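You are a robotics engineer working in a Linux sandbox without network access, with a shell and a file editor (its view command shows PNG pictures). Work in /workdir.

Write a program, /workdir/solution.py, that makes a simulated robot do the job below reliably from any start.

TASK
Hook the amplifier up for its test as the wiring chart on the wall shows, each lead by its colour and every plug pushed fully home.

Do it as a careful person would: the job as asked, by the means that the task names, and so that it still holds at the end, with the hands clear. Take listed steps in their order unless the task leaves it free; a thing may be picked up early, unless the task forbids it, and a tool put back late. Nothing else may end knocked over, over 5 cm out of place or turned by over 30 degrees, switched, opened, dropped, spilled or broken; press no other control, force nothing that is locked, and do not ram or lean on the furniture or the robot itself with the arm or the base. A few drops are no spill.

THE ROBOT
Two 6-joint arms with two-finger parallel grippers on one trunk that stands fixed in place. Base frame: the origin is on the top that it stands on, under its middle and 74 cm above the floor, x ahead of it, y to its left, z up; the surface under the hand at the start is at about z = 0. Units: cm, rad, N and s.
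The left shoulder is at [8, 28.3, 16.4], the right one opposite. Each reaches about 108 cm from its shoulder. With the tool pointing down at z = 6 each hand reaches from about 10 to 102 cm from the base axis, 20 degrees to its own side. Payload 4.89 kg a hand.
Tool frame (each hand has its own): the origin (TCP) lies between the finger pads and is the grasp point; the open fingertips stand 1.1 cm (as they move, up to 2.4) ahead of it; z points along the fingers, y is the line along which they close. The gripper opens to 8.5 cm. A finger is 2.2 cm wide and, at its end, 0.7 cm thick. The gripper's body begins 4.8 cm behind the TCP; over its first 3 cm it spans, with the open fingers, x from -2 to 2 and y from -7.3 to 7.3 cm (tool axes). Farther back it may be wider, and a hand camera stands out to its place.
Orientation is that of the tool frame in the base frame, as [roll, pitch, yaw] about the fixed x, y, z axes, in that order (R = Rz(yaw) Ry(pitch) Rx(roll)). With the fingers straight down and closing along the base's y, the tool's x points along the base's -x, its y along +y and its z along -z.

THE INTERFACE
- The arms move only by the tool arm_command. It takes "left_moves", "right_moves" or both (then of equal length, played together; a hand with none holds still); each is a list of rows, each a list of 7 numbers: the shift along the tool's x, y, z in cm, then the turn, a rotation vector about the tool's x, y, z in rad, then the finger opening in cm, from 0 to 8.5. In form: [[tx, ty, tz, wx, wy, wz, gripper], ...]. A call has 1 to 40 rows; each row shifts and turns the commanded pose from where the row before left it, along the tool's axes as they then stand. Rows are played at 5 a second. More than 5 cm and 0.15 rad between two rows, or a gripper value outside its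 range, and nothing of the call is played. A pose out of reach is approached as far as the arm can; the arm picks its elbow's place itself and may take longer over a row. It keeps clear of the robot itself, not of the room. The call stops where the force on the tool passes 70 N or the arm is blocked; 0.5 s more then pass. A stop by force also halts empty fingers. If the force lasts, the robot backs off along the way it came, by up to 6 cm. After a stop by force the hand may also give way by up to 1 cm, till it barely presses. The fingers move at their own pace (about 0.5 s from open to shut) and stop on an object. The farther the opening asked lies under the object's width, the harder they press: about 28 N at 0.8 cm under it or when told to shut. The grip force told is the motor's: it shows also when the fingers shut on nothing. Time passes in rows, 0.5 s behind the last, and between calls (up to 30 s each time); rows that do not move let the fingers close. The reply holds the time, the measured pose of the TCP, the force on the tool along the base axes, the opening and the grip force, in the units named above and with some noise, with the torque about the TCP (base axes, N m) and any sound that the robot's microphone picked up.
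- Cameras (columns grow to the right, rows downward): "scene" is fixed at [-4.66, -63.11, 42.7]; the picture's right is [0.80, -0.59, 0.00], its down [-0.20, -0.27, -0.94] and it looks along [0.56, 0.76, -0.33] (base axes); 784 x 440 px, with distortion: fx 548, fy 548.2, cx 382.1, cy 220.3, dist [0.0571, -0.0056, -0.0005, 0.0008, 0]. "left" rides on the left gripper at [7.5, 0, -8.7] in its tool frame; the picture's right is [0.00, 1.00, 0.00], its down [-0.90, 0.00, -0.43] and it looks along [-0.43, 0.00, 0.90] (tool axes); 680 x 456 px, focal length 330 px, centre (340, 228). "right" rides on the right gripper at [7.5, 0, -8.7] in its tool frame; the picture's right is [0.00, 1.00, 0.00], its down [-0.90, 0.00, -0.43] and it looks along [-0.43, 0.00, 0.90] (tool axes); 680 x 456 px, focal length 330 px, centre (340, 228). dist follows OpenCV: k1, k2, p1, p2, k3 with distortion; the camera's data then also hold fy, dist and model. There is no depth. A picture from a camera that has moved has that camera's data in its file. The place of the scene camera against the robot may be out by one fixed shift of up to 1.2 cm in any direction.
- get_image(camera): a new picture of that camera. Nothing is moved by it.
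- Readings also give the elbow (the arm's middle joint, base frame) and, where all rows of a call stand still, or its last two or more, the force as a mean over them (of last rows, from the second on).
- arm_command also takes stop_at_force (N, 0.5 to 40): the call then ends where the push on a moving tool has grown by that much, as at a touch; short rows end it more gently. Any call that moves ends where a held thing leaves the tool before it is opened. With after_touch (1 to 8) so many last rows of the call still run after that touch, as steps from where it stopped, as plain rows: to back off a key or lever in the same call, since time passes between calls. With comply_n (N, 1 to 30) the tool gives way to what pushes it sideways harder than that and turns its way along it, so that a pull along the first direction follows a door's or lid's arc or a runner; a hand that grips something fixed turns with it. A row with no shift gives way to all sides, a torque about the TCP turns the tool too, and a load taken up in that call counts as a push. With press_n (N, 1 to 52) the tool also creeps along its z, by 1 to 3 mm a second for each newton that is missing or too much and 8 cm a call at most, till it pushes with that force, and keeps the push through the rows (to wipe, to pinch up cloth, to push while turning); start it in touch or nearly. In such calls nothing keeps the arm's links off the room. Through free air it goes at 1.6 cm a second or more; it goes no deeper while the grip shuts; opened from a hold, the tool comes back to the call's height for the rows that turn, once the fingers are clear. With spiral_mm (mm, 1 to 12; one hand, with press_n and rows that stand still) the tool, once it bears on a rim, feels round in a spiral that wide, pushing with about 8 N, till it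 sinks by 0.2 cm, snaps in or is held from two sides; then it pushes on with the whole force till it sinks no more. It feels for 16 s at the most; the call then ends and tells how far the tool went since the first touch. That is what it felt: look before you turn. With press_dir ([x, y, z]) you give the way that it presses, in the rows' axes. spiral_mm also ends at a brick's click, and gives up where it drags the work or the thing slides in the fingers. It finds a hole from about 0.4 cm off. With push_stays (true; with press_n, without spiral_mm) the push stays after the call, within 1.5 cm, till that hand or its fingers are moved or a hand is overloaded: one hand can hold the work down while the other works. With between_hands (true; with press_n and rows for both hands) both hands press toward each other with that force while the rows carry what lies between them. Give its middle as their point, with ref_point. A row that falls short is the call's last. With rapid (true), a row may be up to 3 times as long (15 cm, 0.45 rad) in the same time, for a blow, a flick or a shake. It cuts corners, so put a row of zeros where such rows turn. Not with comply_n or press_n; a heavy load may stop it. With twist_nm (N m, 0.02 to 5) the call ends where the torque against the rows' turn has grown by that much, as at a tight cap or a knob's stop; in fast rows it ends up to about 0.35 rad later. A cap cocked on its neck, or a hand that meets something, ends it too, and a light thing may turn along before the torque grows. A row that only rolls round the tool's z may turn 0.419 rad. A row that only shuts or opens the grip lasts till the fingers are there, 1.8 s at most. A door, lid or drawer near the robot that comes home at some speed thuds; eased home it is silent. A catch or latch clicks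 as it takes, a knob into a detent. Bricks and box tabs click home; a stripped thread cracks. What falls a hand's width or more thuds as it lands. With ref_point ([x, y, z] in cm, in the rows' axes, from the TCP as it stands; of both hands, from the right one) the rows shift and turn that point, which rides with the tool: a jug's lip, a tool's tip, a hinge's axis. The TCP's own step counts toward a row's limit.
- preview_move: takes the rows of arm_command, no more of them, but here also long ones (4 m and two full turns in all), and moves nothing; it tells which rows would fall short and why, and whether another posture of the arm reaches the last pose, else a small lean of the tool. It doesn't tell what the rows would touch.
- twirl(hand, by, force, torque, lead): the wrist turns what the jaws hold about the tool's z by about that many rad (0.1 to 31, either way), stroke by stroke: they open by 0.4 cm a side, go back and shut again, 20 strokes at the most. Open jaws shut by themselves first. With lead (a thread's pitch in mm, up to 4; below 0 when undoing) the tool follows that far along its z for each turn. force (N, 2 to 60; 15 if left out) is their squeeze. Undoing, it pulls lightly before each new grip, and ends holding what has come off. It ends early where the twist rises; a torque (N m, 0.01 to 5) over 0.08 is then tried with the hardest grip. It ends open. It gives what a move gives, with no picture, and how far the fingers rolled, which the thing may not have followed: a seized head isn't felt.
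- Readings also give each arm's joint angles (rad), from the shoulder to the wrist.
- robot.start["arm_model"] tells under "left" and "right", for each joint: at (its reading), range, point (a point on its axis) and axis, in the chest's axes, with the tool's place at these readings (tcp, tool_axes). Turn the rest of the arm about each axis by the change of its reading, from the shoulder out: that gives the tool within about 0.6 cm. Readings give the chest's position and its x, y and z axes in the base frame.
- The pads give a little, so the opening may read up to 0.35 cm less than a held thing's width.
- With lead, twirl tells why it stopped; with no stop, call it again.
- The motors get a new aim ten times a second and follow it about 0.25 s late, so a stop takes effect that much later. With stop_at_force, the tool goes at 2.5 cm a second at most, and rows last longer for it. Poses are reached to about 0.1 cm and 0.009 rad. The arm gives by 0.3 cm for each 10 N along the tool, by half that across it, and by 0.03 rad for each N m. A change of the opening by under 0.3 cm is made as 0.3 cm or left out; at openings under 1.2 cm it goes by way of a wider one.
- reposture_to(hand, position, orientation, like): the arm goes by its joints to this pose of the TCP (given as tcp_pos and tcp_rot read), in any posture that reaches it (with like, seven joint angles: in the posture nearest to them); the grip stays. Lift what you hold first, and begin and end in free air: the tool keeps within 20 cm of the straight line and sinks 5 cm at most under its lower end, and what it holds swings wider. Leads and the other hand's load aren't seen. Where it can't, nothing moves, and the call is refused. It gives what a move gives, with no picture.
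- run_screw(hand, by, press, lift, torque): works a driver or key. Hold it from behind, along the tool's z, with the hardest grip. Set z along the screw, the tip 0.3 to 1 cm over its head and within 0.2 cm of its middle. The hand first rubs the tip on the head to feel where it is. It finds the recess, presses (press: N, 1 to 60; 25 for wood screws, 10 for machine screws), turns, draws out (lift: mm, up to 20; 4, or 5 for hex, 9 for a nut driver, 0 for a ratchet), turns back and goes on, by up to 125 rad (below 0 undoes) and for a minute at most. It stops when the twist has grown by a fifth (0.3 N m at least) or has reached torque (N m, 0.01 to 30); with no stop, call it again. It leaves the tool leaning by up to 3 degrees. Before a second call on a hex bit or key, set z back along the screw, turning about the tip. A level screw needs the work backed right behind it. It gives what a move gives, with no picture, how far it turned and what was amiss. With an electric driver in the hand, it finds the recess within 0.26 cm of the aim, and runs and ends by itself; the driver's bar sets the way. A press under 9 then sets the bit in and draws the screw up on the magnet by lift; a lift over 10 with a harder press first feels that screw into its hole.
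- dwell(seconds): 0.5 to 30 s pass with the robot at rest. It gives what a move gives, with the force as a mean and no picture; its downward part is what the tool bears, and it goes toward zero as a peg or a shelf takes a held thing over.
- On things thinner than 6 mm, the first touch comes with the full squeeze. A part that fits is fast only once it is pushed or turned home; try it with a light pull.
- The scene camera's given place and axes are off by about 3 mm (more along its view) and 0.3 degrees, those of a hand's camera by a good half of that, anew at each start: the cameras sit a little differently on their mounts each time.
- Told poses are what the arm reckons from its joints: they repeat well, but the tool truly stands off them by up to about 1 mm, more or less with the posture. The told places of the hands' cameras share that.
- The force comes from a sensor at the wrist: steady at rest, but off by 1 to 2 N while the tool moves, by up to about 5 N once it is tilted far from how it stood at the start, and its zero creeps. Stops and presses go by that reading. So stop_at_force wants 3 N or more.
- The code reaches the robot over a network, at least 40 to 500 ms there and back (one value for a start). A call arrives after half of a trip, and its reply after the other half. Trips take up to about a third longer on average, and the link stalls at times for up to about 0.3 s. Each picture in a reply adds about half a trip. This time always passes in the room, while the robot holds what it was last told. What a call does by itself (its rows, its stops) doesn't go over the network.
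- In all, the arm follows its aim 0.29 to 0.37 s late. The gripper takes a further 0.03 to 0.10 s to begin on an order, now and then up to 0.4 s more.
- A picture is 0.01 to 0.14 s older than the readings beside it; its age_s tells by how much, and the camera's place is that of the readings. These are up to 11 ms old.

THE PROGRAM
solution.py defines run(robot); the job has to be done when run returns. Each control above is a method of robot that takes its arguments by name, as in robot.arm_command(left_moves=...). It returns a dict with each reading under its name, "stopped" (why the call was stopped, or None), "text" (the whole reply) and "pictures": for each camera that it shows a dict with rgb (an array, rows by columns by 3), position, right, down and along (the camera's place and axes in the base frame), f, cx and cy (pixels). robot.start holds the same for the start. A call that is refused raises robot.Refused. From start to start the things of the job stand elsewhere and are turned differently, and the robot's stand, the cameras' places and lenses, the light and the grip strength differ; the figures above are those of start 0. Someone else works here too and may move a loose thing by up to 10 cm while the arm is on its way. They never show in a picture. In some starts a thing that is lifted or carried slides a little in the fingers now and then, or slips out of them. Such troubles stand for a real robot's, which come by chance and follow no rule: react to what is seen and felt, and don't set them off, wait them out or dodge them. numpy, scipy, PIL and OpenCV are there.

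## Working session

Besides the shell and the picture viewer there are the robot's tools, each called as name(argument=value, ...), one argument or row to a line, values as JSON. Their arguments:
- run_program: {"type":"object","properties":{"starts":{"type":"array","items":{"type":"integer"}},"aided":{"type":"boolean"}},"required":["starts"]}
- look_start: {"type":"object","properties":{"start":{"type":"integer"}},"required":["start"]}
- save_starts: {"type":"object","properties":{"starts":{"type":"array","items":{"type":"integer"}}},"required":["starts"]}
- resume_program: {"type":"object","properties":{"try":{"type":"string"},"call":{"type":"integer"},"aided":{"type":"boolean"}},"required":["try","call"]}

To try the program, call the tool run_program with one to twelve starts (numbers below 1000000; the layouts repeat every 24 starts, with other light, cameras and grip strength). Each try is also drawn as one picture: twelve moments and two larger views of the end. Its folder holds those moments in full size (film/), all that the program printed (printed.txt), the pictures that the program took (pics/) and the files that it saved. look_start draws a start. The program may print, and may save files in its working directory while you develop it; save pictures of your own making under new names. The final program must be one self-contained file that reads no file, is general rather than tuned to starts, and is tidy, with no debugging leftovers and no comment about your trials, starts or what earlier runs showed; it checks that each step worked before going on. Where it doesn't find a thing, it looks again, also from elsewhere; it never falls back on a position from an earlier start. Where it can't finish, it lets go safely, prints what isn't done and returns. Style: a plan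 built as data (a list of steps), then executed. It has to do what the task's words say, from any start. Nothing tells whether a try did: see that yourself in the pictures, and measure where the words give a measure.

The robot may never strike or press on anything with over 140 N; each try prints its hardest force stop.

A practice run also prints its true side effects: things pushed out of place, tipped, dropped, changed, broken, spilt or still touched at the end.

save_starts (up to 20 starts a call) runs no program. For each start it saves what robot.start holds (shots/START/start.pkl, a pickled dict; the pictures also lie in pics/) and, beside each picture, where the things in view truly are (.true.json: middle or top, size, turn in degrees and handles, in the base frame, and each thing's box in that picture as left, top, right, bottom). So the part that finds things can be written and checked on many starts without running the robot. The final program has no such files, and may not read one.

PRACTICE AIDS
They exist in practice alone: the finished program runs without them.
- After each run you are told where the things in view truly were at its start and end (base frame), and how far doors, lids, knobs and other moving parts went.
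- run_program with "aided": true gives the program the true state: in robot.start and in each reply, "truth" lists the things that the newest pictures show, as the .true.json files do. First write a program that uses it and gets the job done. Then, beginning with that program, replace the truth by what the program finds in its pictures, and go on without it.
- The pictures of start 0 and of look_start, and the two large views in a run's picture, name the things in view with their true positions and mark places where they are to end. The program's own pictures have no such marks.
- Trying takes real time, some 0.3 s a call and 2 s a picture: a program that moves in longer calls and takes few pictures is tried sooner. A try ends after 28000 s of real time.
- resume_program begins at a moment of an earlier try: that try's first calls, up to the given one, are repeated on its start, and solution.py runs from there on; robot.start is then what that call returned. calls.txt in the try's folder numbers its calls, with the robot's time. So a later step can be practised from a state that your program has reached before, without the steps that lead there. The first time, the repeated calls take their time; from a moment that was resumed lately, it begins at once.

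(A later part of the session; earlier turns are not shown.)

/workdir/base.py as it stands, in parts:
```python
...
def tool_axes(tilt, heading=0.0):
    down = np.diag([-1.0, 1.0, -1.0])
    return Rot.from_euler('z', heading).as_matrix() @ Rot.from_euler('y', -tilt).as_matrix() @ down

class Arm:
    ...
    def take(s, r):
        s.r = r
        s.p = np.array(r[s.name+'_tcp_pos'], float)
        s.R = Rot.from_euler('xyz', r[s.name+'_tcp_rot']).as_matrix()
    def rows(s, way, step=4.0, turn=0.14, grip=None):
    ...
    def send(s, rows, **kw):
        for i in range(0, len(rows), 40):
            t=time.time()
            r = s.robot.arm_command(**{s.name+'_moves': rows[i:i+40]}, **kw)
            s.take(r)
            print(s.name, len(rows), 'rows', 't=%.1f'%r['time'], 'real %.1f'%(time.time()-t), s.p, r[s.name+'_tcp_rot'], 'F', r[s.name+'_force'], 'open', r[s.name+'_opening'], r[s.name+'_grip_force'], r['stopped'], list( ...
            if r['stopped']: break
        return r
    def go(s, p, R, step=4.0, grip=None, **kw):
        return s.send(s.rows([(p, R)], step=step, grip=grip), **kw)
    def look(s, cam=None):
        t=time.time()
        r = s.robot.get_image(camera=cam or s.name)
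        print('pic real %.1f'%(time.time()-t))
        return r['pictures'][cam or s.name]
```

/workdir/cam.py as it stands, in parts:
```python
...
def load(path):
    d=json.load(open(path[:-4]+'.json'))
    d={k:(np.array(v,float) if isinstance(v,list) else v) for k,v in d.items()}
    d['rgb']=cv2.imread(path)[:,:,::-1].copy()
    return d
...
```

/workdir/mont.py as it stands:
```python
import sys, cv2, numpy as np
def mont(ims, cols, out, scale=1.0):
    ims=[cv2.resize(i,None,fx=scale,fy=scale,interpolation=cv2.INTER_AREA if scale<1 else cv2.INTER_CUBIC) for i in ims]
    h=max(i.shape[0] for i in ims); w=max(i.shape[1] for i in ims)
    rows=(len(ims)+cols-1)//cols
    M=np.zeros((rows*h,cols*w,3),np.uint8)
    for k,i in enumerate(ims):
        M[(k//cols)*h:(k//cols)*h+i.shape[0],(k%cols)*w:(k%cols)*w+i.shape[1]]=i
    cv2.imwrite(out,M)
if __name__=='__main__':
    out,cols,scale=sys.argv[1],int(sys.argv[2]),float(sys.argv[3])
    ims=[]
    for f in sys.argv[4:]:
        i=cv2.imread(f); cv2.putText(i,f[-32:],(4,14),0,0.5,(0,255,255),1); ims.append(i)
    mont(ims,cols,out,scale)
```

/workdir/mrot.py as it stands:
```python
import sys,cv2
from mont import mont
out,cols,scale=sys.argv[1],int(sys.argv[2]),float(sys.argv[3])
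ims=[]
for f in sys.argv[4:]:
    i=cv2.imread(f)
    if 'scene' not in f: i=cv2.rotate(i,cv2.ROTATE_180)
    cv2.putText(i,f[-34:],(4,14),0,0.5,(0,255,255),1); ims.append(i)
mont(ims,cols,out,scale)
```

run_program(
  starts=[0],
  aided=true,
)

```text
start 0: the program ran to its end; ended at 69 s after 82 calls; force stops 0; side effects: none; picture: runs/004_start0/film.png
truly, at the start (base frame, cm): blue patch lead middle [21.3, 30.9, 0.3]; blue plug middle [33.3, 33.2, 0.8], turned 89.0 degrees; blue plug middle [33.2, 28.4, 0.8], turned 89.0 degrees; white patch lead middle [30.3, 39.3, 0.3]; white plug middle [38.2, 47.3, 0.6], turned 127.0 degrees; white plug middle [41.1, 43.4, 0.6], turned 127.0 degrees; red patch lead middle [28.9, 3.6, 0.3]; red plug middle [38.0, 10.4, 0.6], turned 115.0 degrees; red plug middle [40.0, 6.1, 0.6], turned 115.0 degrees; black patch lead middle [30.7, 21.6, 0.3]; black plug middle [41.6, 24.2, 0.6], turned 91.0 degrees; black plug middle [41.6, 19.4, 0.6], turned 91.0 degrees; yellow patch lead middle [25.2, -23.1, 0.3]; yellow plug middle [35.1, -17.3, 0.6], turned 108.0 degrees; yellow plug middle [36.6, -21.8, 0.6], turned 108.0 degrees; green patch lead middle [29.7, -6.9, 0.3]
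truly, at the end (base frame, cm): blue patch lead middle [21.3, 30.9, 0.3]; blue plug middle [33.3, 33.2, 0.8], turned 89.0 degrees; blue plug middle [33.2, 28.4, 0.8], turned 89.0 degrees; white patch lead middle [30.3, 39.3, 0.3]; white plug middle [38.2, 47.3, 0.6], turned 127.0 degrees; white plug middle [41.1, 43.4, 0.6], turned 127.0 degrees; red patch lead middle [28.9, 3.6, 0.3]; red plug middle [38.0, 10.4, 0.6], turned 115.0 degrees; red plug middle [40.0, 6.1, 0.6], turned 115.0 degrees; black patch lead middle [30.7, 21.6, 0.3]; black plug middle [41.6, 24.2, 0.6], turned 91.0 degrees; black plug middle [41.6, 19.4, 0.6], turned 91.0 degrees; yellow patch lead middle [35.2, -0.8, 1.4]; yellow plug middle [46.2, 8.3, 4.0], turned 90.0 degrees; yellow plug middle [44.4, -12.9, 0.6], turned 62.0 degrees; green patch lead middle [29.7, -6.8, 0.3]
9 27.4 None []
    ['right_force: [-23.2, -2.0, -2.2]', 'right_torque: [0.0, 0.52, 0.11]'] [([46.2, 8.3, 4.0], 90.0, 90), ([44.4, -12.9, 0.6], 62.0, 89)]
tip [48.99192863  8.2526414   3.90650791]
right 1 rows t=51.1 real 1.1 [45.77  8.26  5.9 ] [-3.14, 0.205, 3.142] F [-26.7, -1.7, -5.4] open 1.19 28.1 None []
    ['right_force: [-26.7, -1.7, -5.4]', 'right_torque: [-0.01, 0.63, 0.09]'] [([46.2, 8.3, 4.0], 90.0, 90), ([44.4, -12.9, 0.6], 62.0, 89)]
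tip [49.13402612  8.26289048  3.89664644]
right 1 rows t=51.9 real 0.9 [45.9   8.25  5.93] [-3.14, 0.201, -3.14] F [-38.4, -0.9, -4.6] open 1.19 27.7 None []
    ['right_force: [-38.4, -0.9, -4.6]', 'right_torque: [-0.08, 0.75, -0.08]'] [([46.2, 8.3, 4.0], 90.0, 90), ([44.4, -12.9, 0.6], 62.0, 89)]
tip [49.25598004  8.25686507  3.91320639]
pic real 0.4
    ['taken'] [([46.2, 8.3, 4.0], 90.0, 90), ([44.4, -12.9, 0.6], 62.0, 89)]
right 1 rows t=53.0 real 0.9 [45.89  8.25  5.92] [3.141, 0.208, 3.142] F [-29.6, 1.3, -6.2] open 1.19 27.6 None []
    ['right_force: [-29.6, 1.3, -6.2]', 'right_torque: [-0.1, 0.93, 0.09]'] [([46.2, 8.3, 4.0], 90.0, 90), ([44.4, -12.9, 0.6], 62.0, 89)]
right 1 rows t=54.5 real 1.5 [45.9   8.25  5.93] [3.141, 0.206, 3.142] F [0.5, 0.3, -0.2] open 2.57 0.0 None []
right 1 rows t=55.3 real 0.5 [45.81  8.22  9.03] [-3.141, 0.238, 3.138] F [-9.3, 2.1, -8.0] open 2.59 0.5 None []
pic real 0.5
right 4 rows t=57.1 real 0.9 [41.07  8.21 19.32] [3.138, -0.183, -3.14] F [-0.5, 0.1, 0.1] open 2.57 0.1 None []
    ['taken'] [([46.2, 8.3, 4.0], 90.0, 90), ([44.4, -12.9, 0.6], 62.0, 89)]
right 9 rows t=60.5 real 1.7 [ 29.99 -24.96  25.11] [3.14, -0.002, 3.14] F [0.4, 0.0, 0.5] open 2.57 0.1 None []
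pic real 0.7
left 7 rows t=62.6 real 1.2 [42.   42.01 24.05] [2.178, -0.002, -3.14] F [0.5, -1.1, 2.0] open 0.0 22.9 None []
pic real 0.5
left 40 rows t=68.1 real 3.2 [41.98 52.78 23.88] [2.183, -0.002, -3.14] F [1.2, -2.0, 2.2] open 0.0 22.2 stopped in row 24 (left hand): the force on the tool changed by as much as was asked; the commanded pose now lies on the row's line, as far along as the tool got []
    ['left_force: [1.2, -2.0, 2.2]', 'left_torque: [-0.11, 0.04, 0.07]', "stopped in row 24 (left hand): the force on the tool changed by as much as was asked; the commanded pose now lies on the row's line, as far along as the tool got"] [([46.2, 8.3, 4.0], 90.0, 90), ([44.4, -12.9, 0.6], 62.0, 89)]
left 3 rows t=69.3 real 1.0 [41.93 42.04 24.  ] [2.184, 0.002, 3.14] F [0.8, -0.5, 1.9] open 0.0 22.9 None []
```

```bash
cd /workdir; grep -v "pic real" runs/004_start0/printed.txt | cut -c1-330; ls runs/004_start0/pics/*.png
```

```text
<class 'list'>
right 9 rows t=2.5 real 1.4 [ 35.86 -22.02  10.55] [3.138, 0.211, -2.831] F [0.2, -0.2, -0.6] open 2.75 0.0 None []
right 2 rows t=3.6 real 0.7 [ 35.83 -22.07   4.6 ] [-3.135, 0.209, -2.82] F [0.3, 0.6, 0.3] open 2.75 0.1 None []
right 11 rows t=6.1 real 1.4 [ 35.92 -22.09   2.53] [3.141, 0.204, -2.831] F [0.1, 0.2, 1.5] open 2.75 0.1 stopped in row 10 (right hand): the force on the tool changed by as much as was asked; the commanded pose now lies on the row's line, as far along as the tool got []
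    ['right_force: [0.1, 0.2, 1.5]', 'right_torque: [-0.03, 0.03, 0.04]', "stopped in row 10 (right hand): the force on the tool changed by as much as was asked; the commanded pose now lies on the row's line, as far along as the tool got"] [([35.1, -17.3, 0.6], 108.0, 90), ([36.6, -21.8, 0.6], 108.0, 90)]
touch z 2.53 nominal 2.556295201467611
right 1 rows t=6.9 real 0.7 [ 35.97 -22.02   2.63] [3.136, 0.211, -2.831] F [0.6, -0.1, 0.1] open 2.75 0.0 None []
right 1 rows t=8.1 real 1.0 [ 35.96 -22.02   2.65] [-3.14, 0.216, -2.831] F [0.4, -0.1, 0.4] open 1.19 28.0 None []
    ['right_force: [0.4, -0.1, 0.4]', 'right_mean force: [0.58, 0.02, 0.42]', 'right_torque: [0.0, 0.05, 0.06]'] [([35.1, -17.3, 0.6], 108.0, 90), ([36.6, -21.8, 0.6], 108.0, 90)]
tip in tool [-2.76109362  0.02745552  2.70457755]
right 2 rows t=9.2 real 1.5 [ 35.93 -22.04   7.63] [3.14, 0.208, -2.822] F [-0.1, -0.2, -0.4] open 1.19 28.0 None []
right 3 rows t=10.6 real 2.0 [ 42.66 -13.31   6.16] [3.14, 0.208, 3.138] F [-0.2, -0.2, -0.3] open 1.19 28.0 None []
right 1 rows t=11.6 real 1.7 [ 43.51 -13.42   6.14] [3.14, 0.208, 3.138] F [0.4, 0.3, -0.1] open 1.19 28.2 None []
    ['taken'] [([41.3, -11.5, 0.6], 91.0, 90), ([44.1, -13.4, 4.1], 90.0, 90)]
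right 1 rows t=12.7 real 1.3 [ 43.73 -13.31   6.12] [3.14, 0.208, -3.136] F [-0.2, 0.1, -0.2] open 1.19 27.5 None []
    ['right_force: [-0.2, 0.1, -0.2]', 'right_torque: [-0.03, -0.05, 0.03]'] [([41.3, -11.5, 0.6], 91.0, 90), ([44.3, -13.3, 4.1], 90.0, 90)]
tip [ 46.98984683 -13.26000518   4.04393866]
right 1 rows t=13.5 real 1.1 [ 43.9  -13.44   6.1 ] [-3.138, 0.215, 3.14] F [0.3, 0.3, -0.2] open 1.19 28.1 None []
    ['right_force: [0.3, 0.3, -0.2]', 'right_torque: [-0.06, 0.05, 0.02]'] [([41.3, -11.5, 0.6], 91.0, 90), ([44.5, -13.4, 4.1], 90.0, 90)]
tip [ 47.17457937 -13.4274765    4.04668448]
right 1 rows t=14.4 real 1.1 [ 44.19 -13.42   6.11] [3.14, 0.208, 3.138] F [0.3, 0.2, 0.3] open 1.19 28.2 None []
    ['right_force: [0.3, 0.2, 0.3]', 'right_torque: [-0.05, 0.06, 0.03]'] [([41.3, -11.5, 0.6], 91.0, 90), ([44.8, -13.4, 4.1], 90.0, 90)]
tip [ 47.45016853 -13.39994956   4.03393866]
right 1 rows t=15.2 real 0.9 [ 44.21 -13.37   6.1 ] [3.14, 0.206, -3.135] F [-2.8, 0.6, 0.7] open 1.19 27.7 None []
    ['right_force: [-2.8, 0.6, 0.7]', 'right_torque: [0.02, 0.17, 0.06]'] [([41.3, -11.5, 0.6], 91.0, 90), ([44.8, -13.3, 4.0], 90.0, 89)]
tip [ 47.46563666 -13.31677277   4.01742267]
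right 1 rows t=16.1 real 1.0 [ 44.23 -13.31   6.1 ] [-3.136, 0.199, -3.141] F [-11.5, -1.2, 1.0] open 1.19 27.3 None []
    ['right_force: [-11.5, -1.2, 1.0]', 'right_torque: [-0.07, 0.27, -0.02]'] [([41.3, -11.5, 0.6], 90.0, 90), ([44.8, -13.3, 4.1], 90.0, 89)]
tip [ 47.47128256 -13.29574963   3.99452718]
right 1 rows t=16.9 real 1.2 [ 44.46 -13.38   6.01] [3.138, 0.193, -3.14] F [-21.6, 1.2, 0.3] open 1.19 27.8 None []
    ['right_force: [-21.6, 1.2, 0.3]', 'right_torque: [0.03, 0.39, 0.08]'] [([41.3, -11.5, 0.6], 90.0, 90), ([44.8, -13.3, 4.1], 90.0, 88)]
tip [ 47.68849243 -13.33768614   3.88534057]
right 1 rows t=17.8 real 1.4 [ 44.61 -13.34   5.93] [-3.142, 0.208, 3.14] F [-29.9, 0.7, -1.3] open 1.19 27.4 None []
    ['right_force: [-29.9, 0.7, -1.3]', 'right_torque: [0.05, 0.63, 0.08]'] [([41.3, -11.5, 0.6], 90.0, 90), ([44.8, -13.3, 4.1], 90.0, 89)]
tip [ 47.87012418 -13.316635     3.85390368]
right 1 rows t=18.7 real 1.3 [ 45.31 -13.41   6.29] [-3.14, 0.209, -3.138] F [-24.0, 1.7, -0.7] open 1.19 27.5 None []
    ['right_force: [-24.0, 1.7, -0.7]', 'right_torque: [-0.04, 0.57, 0.04]'] [([41.3, -11.4, 0.6], 89.0, 90), ([44.8, -13.4, 4.6], 89.0, 80)]
tip [ 48.57206382 -13.3751323    4.21711422]
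right 1 rows t=19.5 real 1.0 [ 45.31 -13.4    6.28] [-3.138, 0.211, -3.14] F [-26.2, -0.5, 3.0] open 1.19 27.3 None []
    ['right_force: [-26.2, -0.5, 3.0]', 'right_torque: [-0.04, 0.49, 0.01]'] [([41.3, -11.4, 0.6], 89.0, 90), ([44.8, -13.3, 4.6], 89.0, 80)]
tip [ 48.57628344 -13.37705916   4.21360272]
right 1 rows t=20.4 real 1.2 [ 45.75 -13.38   6.08] [-3.141, 0.215, 3.138] F [-20.3, -0.7, 1.3] open 1.16 27.6 None []
    ['right_force: [-20.3, -0.7, 1.3]', 'right_torque: [-0.03, 0.47, 0.02]'] [([41.3, -11.4, 0.6], 89.0, 90), ([44.8, -13.3, 4.4], 89.0, 84)]
tip [ 49.02461307 -13.3659118    4.02674836]
right 1 rows t=21.2 real 0.8 [ 45.78 -13.39   6.08] [3.14, 0.216, 3.138] F [-20.2, -1.0, 1.5] open 1.16 28.2 None []
    ['right_force: [-20.2, -1.0, 1.5]', 'right_torque: [-0.03, 0.43, 0.01]'] [([41.3, -11.4, 0.6], 89.0, 90), ([44.8, -13.3, 4.4], 89.0, 84)]
tip [ 49.05667241 -13.37000885   4.03008542]
right 1 rows t=22.1 real 1.1 [ 45.83 -13.38   6.1 ] [3.141, 0.206, 3.14] F [-20.7, -2.4, 1.8] open 1.16 27.4 None []
    ['right_force: [-20.7, -2.4, 1.8]', 'right_torque: [0.0, 0.48, 0.04]'] [([41.3, -11.4, 0.6], 89.0, 90), ([44.8, -13.3, 4.4], 89.0, 83)]
tip [ 49.08596519 -13.3561272    4.0173929 ]
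right 1 rows t=22.9 real 1.1 [ 45.85 -13.38   6.11] [3.142, 0.197, -3.142] F [-29.4, -1.3, 2.9] open 1.16 27.3 None []
    ['right_force: [-29.4, -1.3, 2.9]', 'right_torque: [-0.08, 0.58, 0.02]'] [([41.3, -11.4, 0.6], 89.0, 90), ([44.8, -13.3, 4.5], 88.0, 83)]
tip [ 49.08706385 -13.35496478   3.99814716]
right 1 rows t=23.8 real 0.8 [ 45.85 -13.38   6.11] [-3.14, 0.197, -3.14] F [-44.9, -1.8, 5.1] open 1.16 27.8 None []
    ['right_force: [-44.9, -1.8, 5.1]', 'right_torque: [-0.11, 0.86, -0.08]'] [([41.3, -11.4, 0.6], 89.0, 90), ([44.8, -13.3, 4.5], 89.0, 83)]
tip [ 49.08701815 -13.35169648   3.99811839]
    ['taken'] [([41.3, -11.4, 0.6], 89.0, 90), ([44.8, -13.3, 4.5], 89.0, 83)]
right 1 rows t=24.9 real 1.1 [ 45.82 -13.38   6.09] [-3.14, 0.213, -3.14] F [-37.5, -3.1, 1.8] open 1.16 27.6 None []
    ['right_force: [-37.5, -3.1, 1.8]', 'right_torque: [-0.08, 0.75, -0.06]'] [([41.3, -11.4, 0.6], 89.0, 90), ([44.8, -13.3, 4.4], 89.0, 83)]
right 1 rows t=26.4 real 1.5 [ 45.81 -13.37   6.07] [-3.141, 0.213, -3.14] F [0.4, -0.5, -0.1] open 2.65 0.0 None []
right 1 rows t=27.3 real 0.5 [ 45.81 -13.43   8.75] [3.136, 0.223, 3.142] F [-15.7, 0.2, -10.8] open 2.65 0.0 None []
right 4 rows t=28.8 real 0.8 [ 41.1  -13.44  19.16] [-3.14, -0.171, -3.141] F [-0.4, -0.3, 0.1] open 2.65 0.1 None []
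    ['taken'] [([41.3, -11.5, 0.6], 89.0, 90), ([44.4, -13.5, 0.6], 103.0, 90)]
right 3 rows t=30.2 real 0.7 [ 40.66 -11.46  10.61] [-3.14, 0.21, 3.119] F [0.6, 0.3, 0.1] open 2.65 0.1 None []
right 2 rows t=31.3 real 0.6 [ 40.41 -11.39   4.48] [-3.14, 0.21, 3.129] F [0.8, -0.2, 0.5] open 2.65 0.1 None []
right 10 rows t=33.7 real 1.8 [ 40.52 -11.48   2.54] [-3.141, 0.21, 3.129] F [0.3, 0.0, 0.6] open 2.65 0.0 stopped in row 9 (right hand): the force on the tool changed by as much as was asked; the commanded pose now lies on the row's line, as far along as the tool got []
    ['right_force: [0.3, 0.0, 0.6]', 'right_torque: [0.0, 0.03, 0.05]', "stopped in row 9 (right hand): the force on the tool changed by as much as was asked; the commanded pose now lies on the row's line, as far along as the tool got"] [([41.3, -11.5, 0.6], 89.0, 90), ([44.4, -13.5, 0.6], 103.0, 90)]
touch z 2.54 nominal 2.556295201467611
right 1 rows t=34.5 real 0.6 [ 40.53 -11.49   2.61] [3.142, 0.209, 3.12] F [0.6, -0.3, 0.1] open 2.65 0.1 None []
right 1 rows t=35.7 real 1.0 [ 40.54 -11.49   2.61] [3.136, 0.203, 3.119] F [0.8, 0.0, 0.2] open 1.19 28.0 None []
    ['right_force: [0.8, 0.0, 0.2]', 'right_mean force: [0.49, -0.03, 0.23]', 'right_torque: [0.0, 0.1, 0.04]'] [([41.4, -11.4, 0.6], 89.0, 90), ([44.4, -13.5, 0.6], 103.0, 90)]
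tip in tool [-2.88577061  0.00573465  2.64620496]
right 2 rows t=36.8 real 1.6 [ 40.56 -11.5    7.72] [-3.141, 0.209, 3.121] F [0.3, -0.2, -0.8] open 1.19 27.8 None []
right 5 rows t=38.7 real 3.7 [42.42  8.24  6.01] [-3.14, 0.216, -3.141] F [1.0, -0.1, -0.5] open 1.19 28.3 None []
right 1 rows t=39.8 real 1.8 [43.51  8.21  5.99] [3.14, 0.209, 3.14] F [0.2, -0.1, 0.2] open 1.19 28.1 None []
    ['taken'] [([44.3, 8.3, 4.0], 90.0, 90), ([44.4, -12.9, 0.6], 63.0, 90)]
right 1 rows t=40.8 real 1.3 [43.63  8.25  6.1 ] [3.14, 0.209, -3.141] F [0.6, -0.2, -0.1] open 1.19 27.5 None []
    ['right_force: [0.6, -0.2, -0.1]', 'right_torque: [0.01, 0.06, 0.05]'] [([44.5, 8.3, 4.1], 90.0, 90), ([44.4, -12.9, 0.6], 63.0, 90)]
tip [47.00200322  8.26194756  4.11013641]
right 1 rows t=41.7 real 1.3 [43.79  8.25  5.98] [3.14, 0.209, -3.141] F [0.2, -0.1, -0.8] open 1.19 28.2 None []
    ['right_force: [0.2, -0.1, -0.8]', 'right_torque: [-0.02, -0.01, 0.05]'] [([44.6, 8.3, 4.0], 90.0, 90), ([44.4, -12.9, 0.6], 62.0, 90)]
tip [47.16200322  8.26194756  3.99013641]
right 1 rows t=42.5 real 1.3 [43.99  8.23  6.07] [3.14, 0.209, -3.141] F [0.5, 0.1, -0.3] open 1.19 27.8 None []
    ['right_force: [0.5, 0.1, -0.3]', 'right_torque: [-0.04, 0.05, 0.02]'] [([44.8, 8.3, 4.1], 90.0, 90), ([44.4, -12.9, 0.6], 62.0, 90)]
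tip [47.36200322  8.24194756  4.08013641]
right 1 rows t=43.4 real 1.6 [44.25  8.27  6.01] [-3.131, 0.211, -3.14] F [-0.1, 0.2, -0.5] open 1.19 27.6 None []
    ['right_force: [-0.1, 0.2, -0.5]', 'right_torque: [-0.06, -0.02, 0.02]'] [([45.1, 8.3, 4.0], 90.0, 90), ([44.4, -12.9, 0.6], 62.0, 89)]
tip [47.62599817  8.25308129  4.02695795]
right 1 rows t=44.2 real 1.2 [44.33  8.24  6.03] [3.14, 0.208, 3.14] F [-1.8, -0.9, 0.6] open 1.19 27.7 None []
    ['right_force: [-1.8, -0.9, 0.6]', 'right_torque: [-0.06, 0.08, -0.02]'] [([45.1, 8.3, 4.0], 90.0, 90), ([44.4, -12.9, 0.6], 62.0, 89)]
tip [47.70002974  8.24458184  4.03676539]
right 1 rows t=45.1 real 1.4 [44.59  8.22  6.04] [3.14, 0.208, -3.141] F [-3.2, 0.3, 0.6] open 1.19 27.6 None []
    ['right_force: [-3.2, 0.3, 0.6]', 'right_torque: [-0.07, 0.04, 0.03]'] [([45.4, 8.3, 4.0], 90.0, 90), ([44.4, -12.9, 0.6], 62.0, 89)]
tip [47.96001168  8.23194638  4.04676539]
right 1 rows t=46.0 real 1.4 [44.8   8.22  6.02] [3.14, 0.206, -3.14] F [-5.2, -0.1, 0.3] open 1.19 28.2 None []
    ['right_force: [-5.2, -0.1, 0.3]', 'right_torque: [-0.03, 0.11, 0.03]'] [([45.6, 8.3, 4.0], 90.0, 89), ([44.4, -12.9, 0.6], 62.0, 89)]
tip [48.16600484  8.23531002  4.02002935]
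right 1 rows t=46.8 real 1.2 [44.88  8.22  6.04] [3.14, 0.206, -3.14] F [-8.7, 0.2, -1.6] open 1.19 27.4 None []
    ['right_force: [-8.7, 0.2, -1.6]', 'right_torque: [-0.07, 0.25, 0.02]'] [([45.7, 8.3, 4.0], 90.0, 89), ([44.4, -12.9, 0.6], 62.0, 89)]
tip [48.24600484  8.23531002  4.04002935]
right 1 rows t=47.7 real 1.5 [45.24  8.24  6.04] [3.14, 0.206, -3.141] F [-9.5, -1.3, -1.2] open 1.19 27.7 None []
    ['right_force: [-9.5, -1.3, -1.2]', 'right_torque: [-0.02, 0.26, 0.0]', 'heard: snap'] [([46.0, 8.3, 4.0], 90.0, 89), ([44.4, -12.9, 0.6], 62.0, 89)]
tip [48.60601847  8.25194401  4.04002935]
right 1 rows t=48.5 real 1.3 [45.39  8.26  6.  ] [-3.138, 0.213, -3.14] F [-10.4, -1.2, -1.4] open 1.19 27.6 None []
    ['right_force: [-10.4, -1.2, -1.4]', 'right_torque: [-0.05, 0.32, 0.0]'] [([46.2, 8.3, 4.0], 90.0, 90), ([44.4, -12.9, 0.6], 62.0, 89)]
tip [48.76994728  8.26161082  4.02362467]
right 1 rows t=49.4 real 1.2 [45.43  8.26  6.  ] [3.141, 0.201, 3.138] F [-18.3, -1.9, 0.5] open 1.19 28.0 None []
    ['right_force: [-18.3, -1.9, 0.5]', 'right_torque: [-0.07, 0.46, 0.06]'] [([46.2, 8.3, 4.0], 90.0, 90), ([44.4, -12.9, 0.6], 62.0, 89)]
tip [48.78598937  8.25524602  3.98321584]
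right 1 rows t=50.2 real 0.9 [45.64  8.24  5.93] [3.141, 0.199, -3.14] F [-23.2, -2.0, -2.2] open 1.19 27.4 None []
    ['right_force: [-23.2, -2.0, -2.2]', 'right_torque: [0.0, 0.52, 0.11]'] [([46.2, 8.3, 4.0], 90.0, 90), ([44.4, -12.9, 0.6], 62.0, 89)]
tip [48.99192863  8.2526414   3.90650791]
right 1 rows t=51.1 real 1.1 [45.77  8.26  5.9 ] [-3.14, 0.205, 3.142] F [-26.7, -1.7, -5.4] open 1.19 28.1 None []
    ['right_force: [-26.7, -1.7, -5.4]', 'right_torque: [-0.01, 0.63, 0.09]'] [([46.2, 8.3, 4.0], 90.0, 90), ([44.4, -12.9, 0.6], 62.0, 89)]
tip [49.13402612  8.26289048  3.89664644]
right 1 rows t=51.9 real 0.9 [45.9   8.25  5.93] [-3.14, 0.201, -3.14] F [-38.4, -0.9, -4.6] open 1.19 27.7 None []
    ['right_force: [-38.4, -0.9, -4.6]', 'right_torque: [-0.08, 0.75, -0.08]'] [([46.2, 8.3, 4.0], 90.0, 90), ([44.4, -12.9, 0.6], 62.0, 89)]
tip [49.25598004  8.25686507  3.91320639]
    ['taken'] [([46.2, 8.3, 4.0], 90.0, 90), ([44.4, -12.9, 0.6], 62.0, 89)]
right 1 rows t=53.0 real 0.9 [45.89  8.25  5.92] [3.141, 0.208, 3.142] F [-29.6, 1.3, -6.2] open 1.19 27.6 None []
    ['right_force: [-29.6, 1.3, -6.2]', 'right_torque: [-0.1, 0.93, 0.09]'] [([46.2, 8.3, 4.0], 90.0, 90), ([44.4, -12.9, 0.6], 62.0, 89)]
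right 1 rows t=54.5 real 1.5 [45.9   8.25  5.93] [3.141, 0.206, 3.142] F [0.5, 0.3, -0.2] open 2.57 0.0 None []
right 1 rows t=55.3 real 0.5 [45.81  8.22  9.03] [-3.141, 0.238, 3.138] F [-9.3, 2.1, -8.0] open 2.59 0.5 None []
right 4 rows t=57.1 real 0.9 [41.07  8.21 19.32] [3.138, -0.183, -3.14] F [-0.5, 0.1, 0.1] open 2.57 0.1 None []
    ['taken'] [([46.2, 8.3, 4.0], 90.0, 90), ([44.4, -12.9, 0.6], 62.0, 89)]
right 9 rows t=60.5 real 1.7 [ 29.99 -24.96  25.11] [3.14, -0.002, 3.14] F [0.4, 0.0, 0.5] open 2.57 0.1 None []
left 7 rows t=62.6 real 1.2 [42.   42.01 24.05] [2.178, -0.002, -3.14] F [0.5, -1.1, 2.0] open 0.0 22.9 None []
left 40 rows t=68.1 real 3.2 [41.98 52.78 23.88] [2.183, -0.002, -3.14] F [1.2, -2.0, 2.2] open 0.0 22.2 stopped in row 24 (left hand): the force on the tool changed by as much as was asked; the commanded pose now lies on the row's line, as far along as the tool got []
    ['left_force: [1.2, -2.0, 2.2]', 'left_torque: [-0.11, 0.04, 0.07]', "stopped in row 24 (left hand): the force on the tool changed by as much as was asked; the commanded pose now lies on the row's line, as far along as the tool got"] [([46.2, 8.3, 4.0], 90.0, 90), ([44.4, -12.9, 0.6], 62.0, 89)]
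left 3 rows t=69.3 real 1.0 [41.93 42.04 24.  ] [2.184, 0.002, 3.14] F [0.8, -0.5, 1.9] open 0.0 22.9 None []
runs/004_start0/pics/000_left.png
runs/004_start0/pics/000_right.png
runs/004_start0/pics/000_scene.png
runs/004_start0/pics/002_right.png
runs/004_start0/pics/007_right.png
runs/004_start0/pics/009_right.png
runs/004_start0/pics/011_right.png
runs/004_start0/pics/013_right.png
runs/004_start0/pics/014_left.png
runs/004_start0/pics/017_right.png
runs/004_start0/pics/018_scene.png
runs/004_start0/pics/035_right.png
runs/004_start0/pics/036_scene.png
runs/004_start0/pics/040_right.png
runs/004_start0/pics/042_right.png
runs/004_start0/pics/045_right.png
runs/004_start0/pics/049_right.png
runs/004_start0/pics/052_right.png
runs/004_start0/pics/054_right.png
runs/004_start0/pics/056_right.png
runs/004_start0/pics/057_left.png
runs/004_start0/pics/059_right.png
runs/004_start0/pics/060_scene.png
runs/004_start0/pics/077_right.png
runs/004_start0/pics/078_scene.png
runs/004_start0/pics/082_right.png
runs/004_start0/pics/084_right.png
runs/004_start0/pics/087_scene.png
runs/004_start0/pics/089_left.png
```

```bash
cd /workdir/runs/004_start0/pics; python ../../../mrot.py /workdir/v/a.png 3 1 007_right.png 009_right.png 013_right.png 017_right.png 018_scene.png 042_right.png 059_right.png 082_right.png 087_scene.png
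```

```text
(no output)
```

View /workdir/v/a.png

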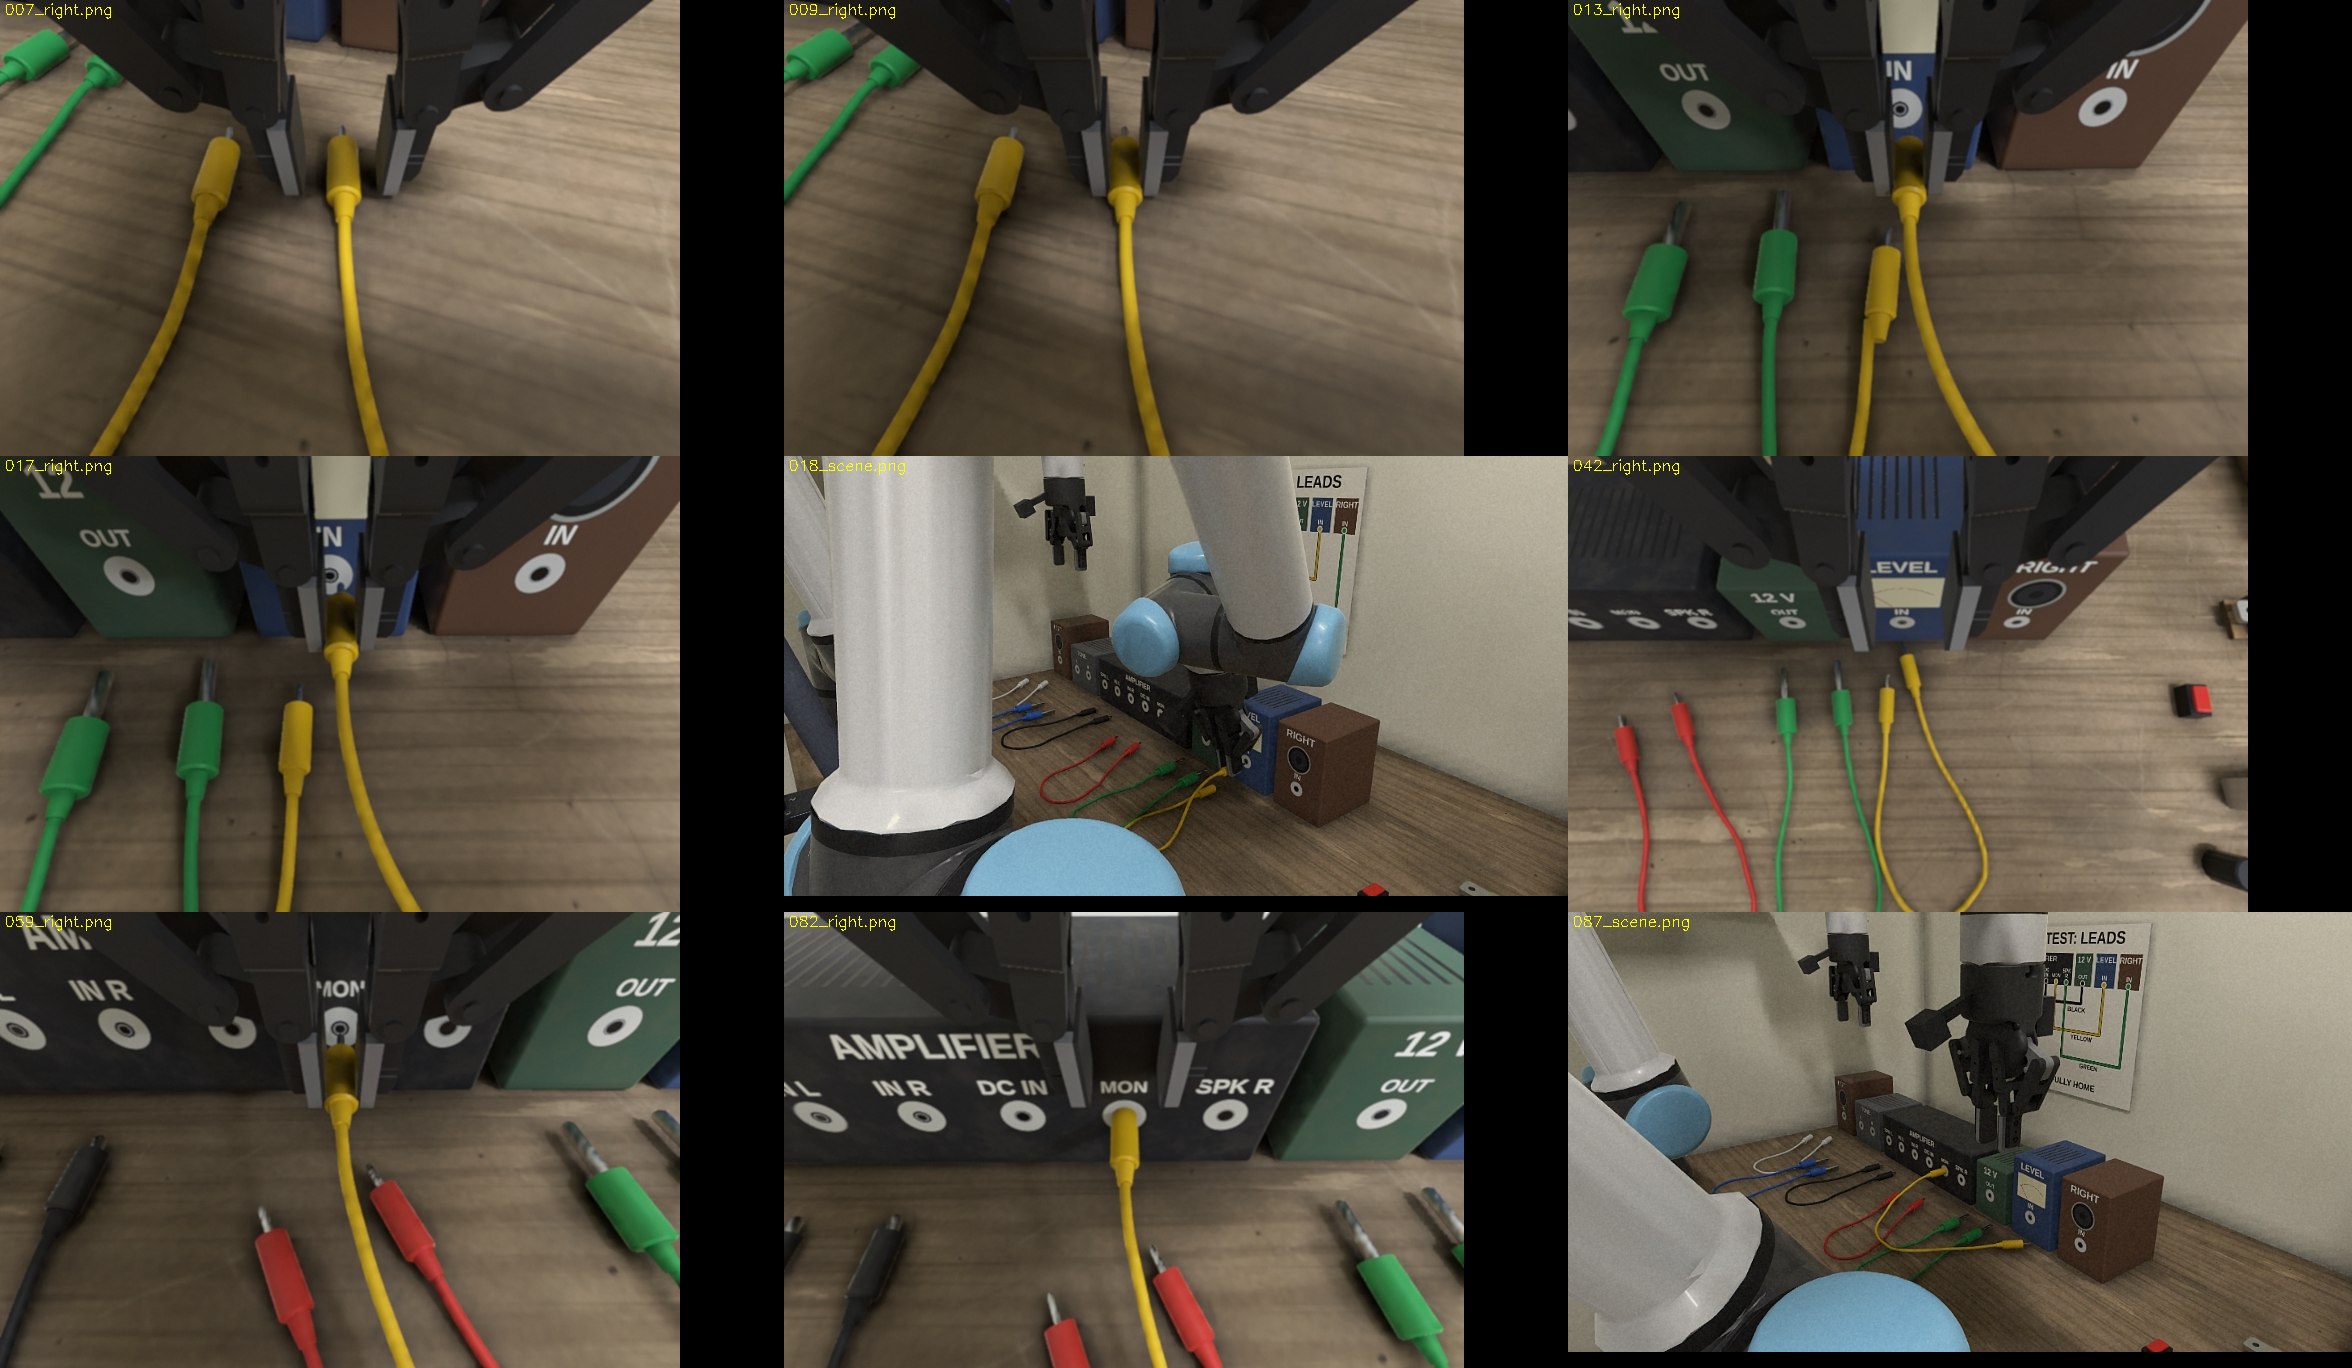

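```bash
cd /workdir; python - <<'E'
from cam import *
import pickle
from mont import mont
ims=[]
for s,arm in [(4,'right'),(7,'right'),(23,'right'),(16,'right')]:
    d=pickle.load(open(f'shots/{s}/start.pkl','rb')); c=d['pictures']['scene']; p=np.array(d[arm+'_tcp_pos'])
    ppc=30
    X,Z=np.meshgrid(np.arange(-12,12,1/ppc),np.arange(24,-4,-1/ppc))
    P=p+np.stack([X,0*X,Z],-1)-c['position']
    x=(P@c['right'])/(P@c['along']); y=(P@c['down'])/(P@c['along']); r2=x*x+y*y; k=1+c['dist'][0]*r2+c['dist'][1]*r2*r2
    im=cv2.remap(c['rgb'],(c['cx']+c['f']*x*k).astype('f4'),(c['cy']+c['f']*y*k).astype('f4'),cv2.INTER_CUBIC)[:,:,::-1]
    im=(255*(im/255.)**0.6).astype('u1').copy()
    for i in range(0,25,2): cv2.line(im,(i*ppc,0),(i*ppc,28*ppc),(0,255,255) if i==12 else (0,140,140),1)
    for i in range(0,29,2): cv2.line(im,(0,i*ppc),(24*ppc,i*ppc),(0,255,255) if i==24 else (0,140,140),1)
    print(s,c['position'],p)
    ims.append(im)
mont(ims[:3],3,'v/a.png',0.85)
E
```

```text
4 [ 35.26 -67.88  45.5 ] [47.46  1.16 29.03]
7 [  3.76 -86.98  54.92] [47.32  4.02 28.44]
23 [ 22.93 -68.64  43.24] [47.47  0.73 29.68]
16 [  1.25 -60.91  41.13] [47.21  4.5  28.53]
```

View /workdir/v/a.png

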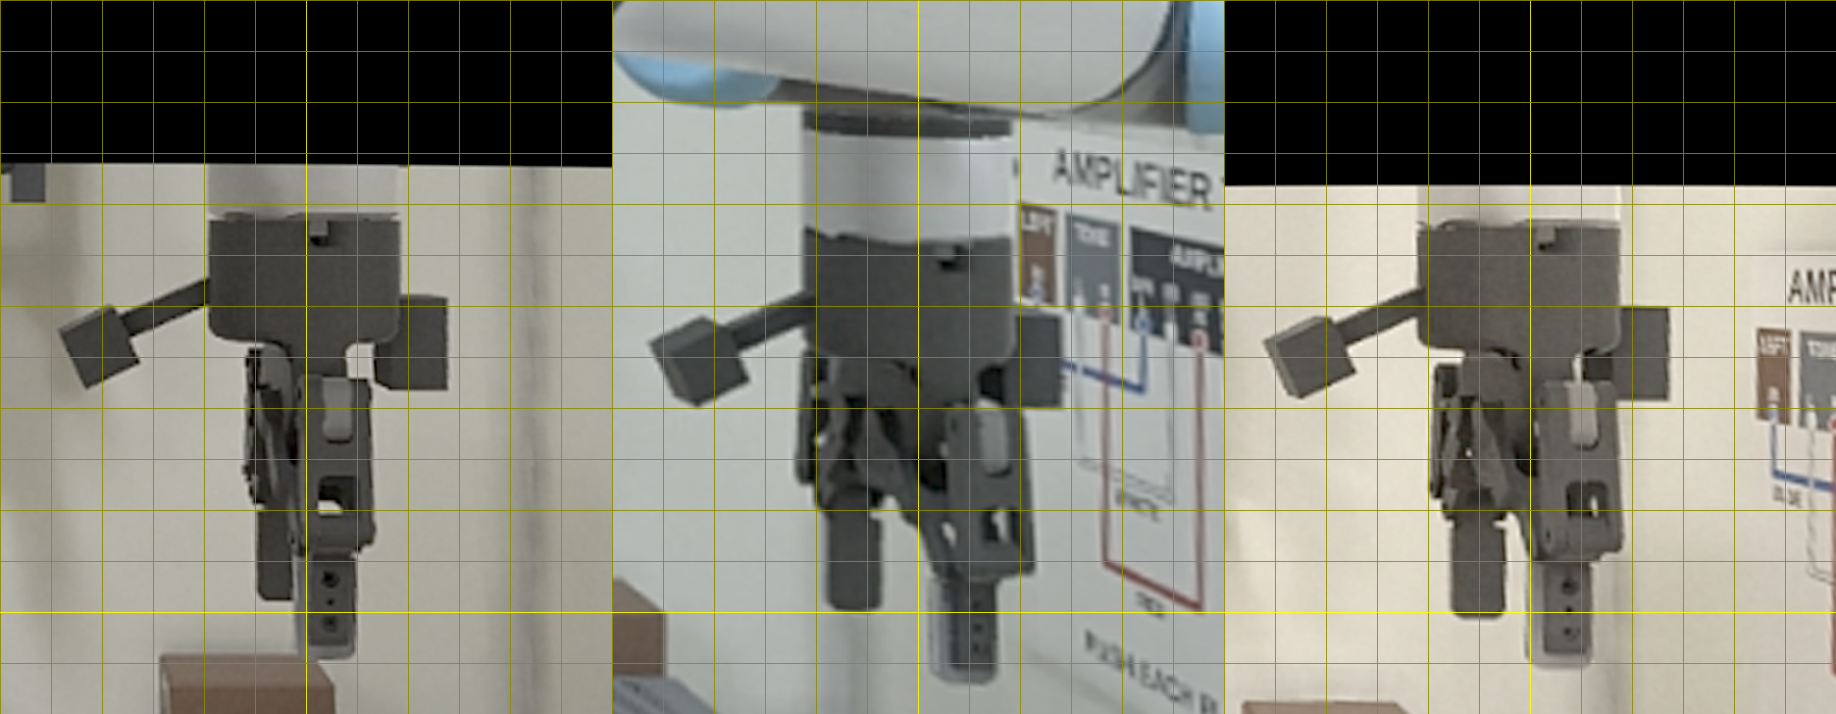

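```bash
cd /workdir; cat base.py > solution.py; cat >> solution.py <<'E'
def show(r, arm, col='blue'):
    print('   ', [l for l in r['text'].split('\n') if not any(k in l for k in ('chest','joint','elbow','_rot','_pos','time','opening','grip_force')) and not l.startswith('left' if arm.name=='right' else 'right')], [(t['centre'],t['yaw'],t['tilt']) for t in r.get('truth',[]) if t['name']==col+' plug'])
def run(robot):
    L, R = Arm(robot,'left'), Arm(robot,'right')
    d=np.radians
    R.go([32,-50,42],tool_axes(0),grip=2.0); R.look('scene')
    def one(R,col,ctr, yaw, sock, err, half, body, rad, tilt=10):
        h=d(yaw-90); a=np.array([np.cos(h),np.sin(h),0])
        G=tool_axes(d(tilt),h); g=np.array([*ctr,rad])+a*body
        p=g-G[:,2]*2.0; p[2]=2.68
        R.go(p+[0,0,8],G,grip=2.8)
        R.go(p+[0,0,2],G); R.go(p,G,step=0.5)
        r=R.send([[0,0,0,0,0,0,0.0]]); R.grip=0.0; show(r,R,col)
        tip=R.R.T@(np.array([*ctr,rad])+a*half-R.p); print('tip in tool',tip)
        R.go(R.p+[0,0,5],G); R.look()
        G=tool_axes(d(tilt),0)
        s=np.array(sock)+err
        R.go(s-[1.5,0,0]-G@tip,G); R.look()
        R.go(s-[0.5,0,0]-G@tip,G); R.look()
        r=R.go(s+[0.5,0,0]-G@tip,G,step=0.1,stop_at_force=3); show(r,R,col); print('tip',R.p+R.R@tip); R.look()
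        r=R.send([[0,0,0,0,0,0,0.0]]*5,press_n=20,spiral_mm=6,press_dir=[float(x) for x in R.R.T@[1,0,0]]); show(r,R,col); print('tip',R.p+R.R@tip); print(r.keys())
        R.look(); r=robot.dwell(seconds=0.5); R.take(r); show(r,R,col)
        r=R.send([[0,0,0,0,0,0,2.6]]); R.grip=2.6
        R.go(R.p+[-1.5,0,3],G); r=robot.get_image(camera=R.name); show(r,R,col)
        R.go(R.p+[-3,0,8],tool_axes(0)); r=robot.get_image(camera=R.name); show(r,R,col)
    L.go([40,25,16],tool_axes(0))
    one(L,'black',(41.6,19.4),91,(47.5,-3.95,4.0),np.array([0,0.25,-0.2]),2.4,-0.4,0.6)
    one(L,'blue',(33.2,28.4),89,(47.5,27.7,4.0),np.array([0,0.2,0.3]),3.4,-1.2,0.75,5)
    L.go([40,30,16],tool_axes(0))
    for q in ([28,38,3],[24,38,3],[20,30,3],[15,20,3],[14,5,3]):
        r=robot.preview_move(left_moves=L.rows([(q,tool_axes(d(10)))],step=3)); print(q,r)
    for x in (36,46):
        L.go([x,33,18],tool_axes(0))
        r=L.go([x,45,18],tool_axes(0),step=0.3); print(r['left_joint angles'])
        L.go([x,33,18],tool_axes(0))
E
```

```text
(no output)
```

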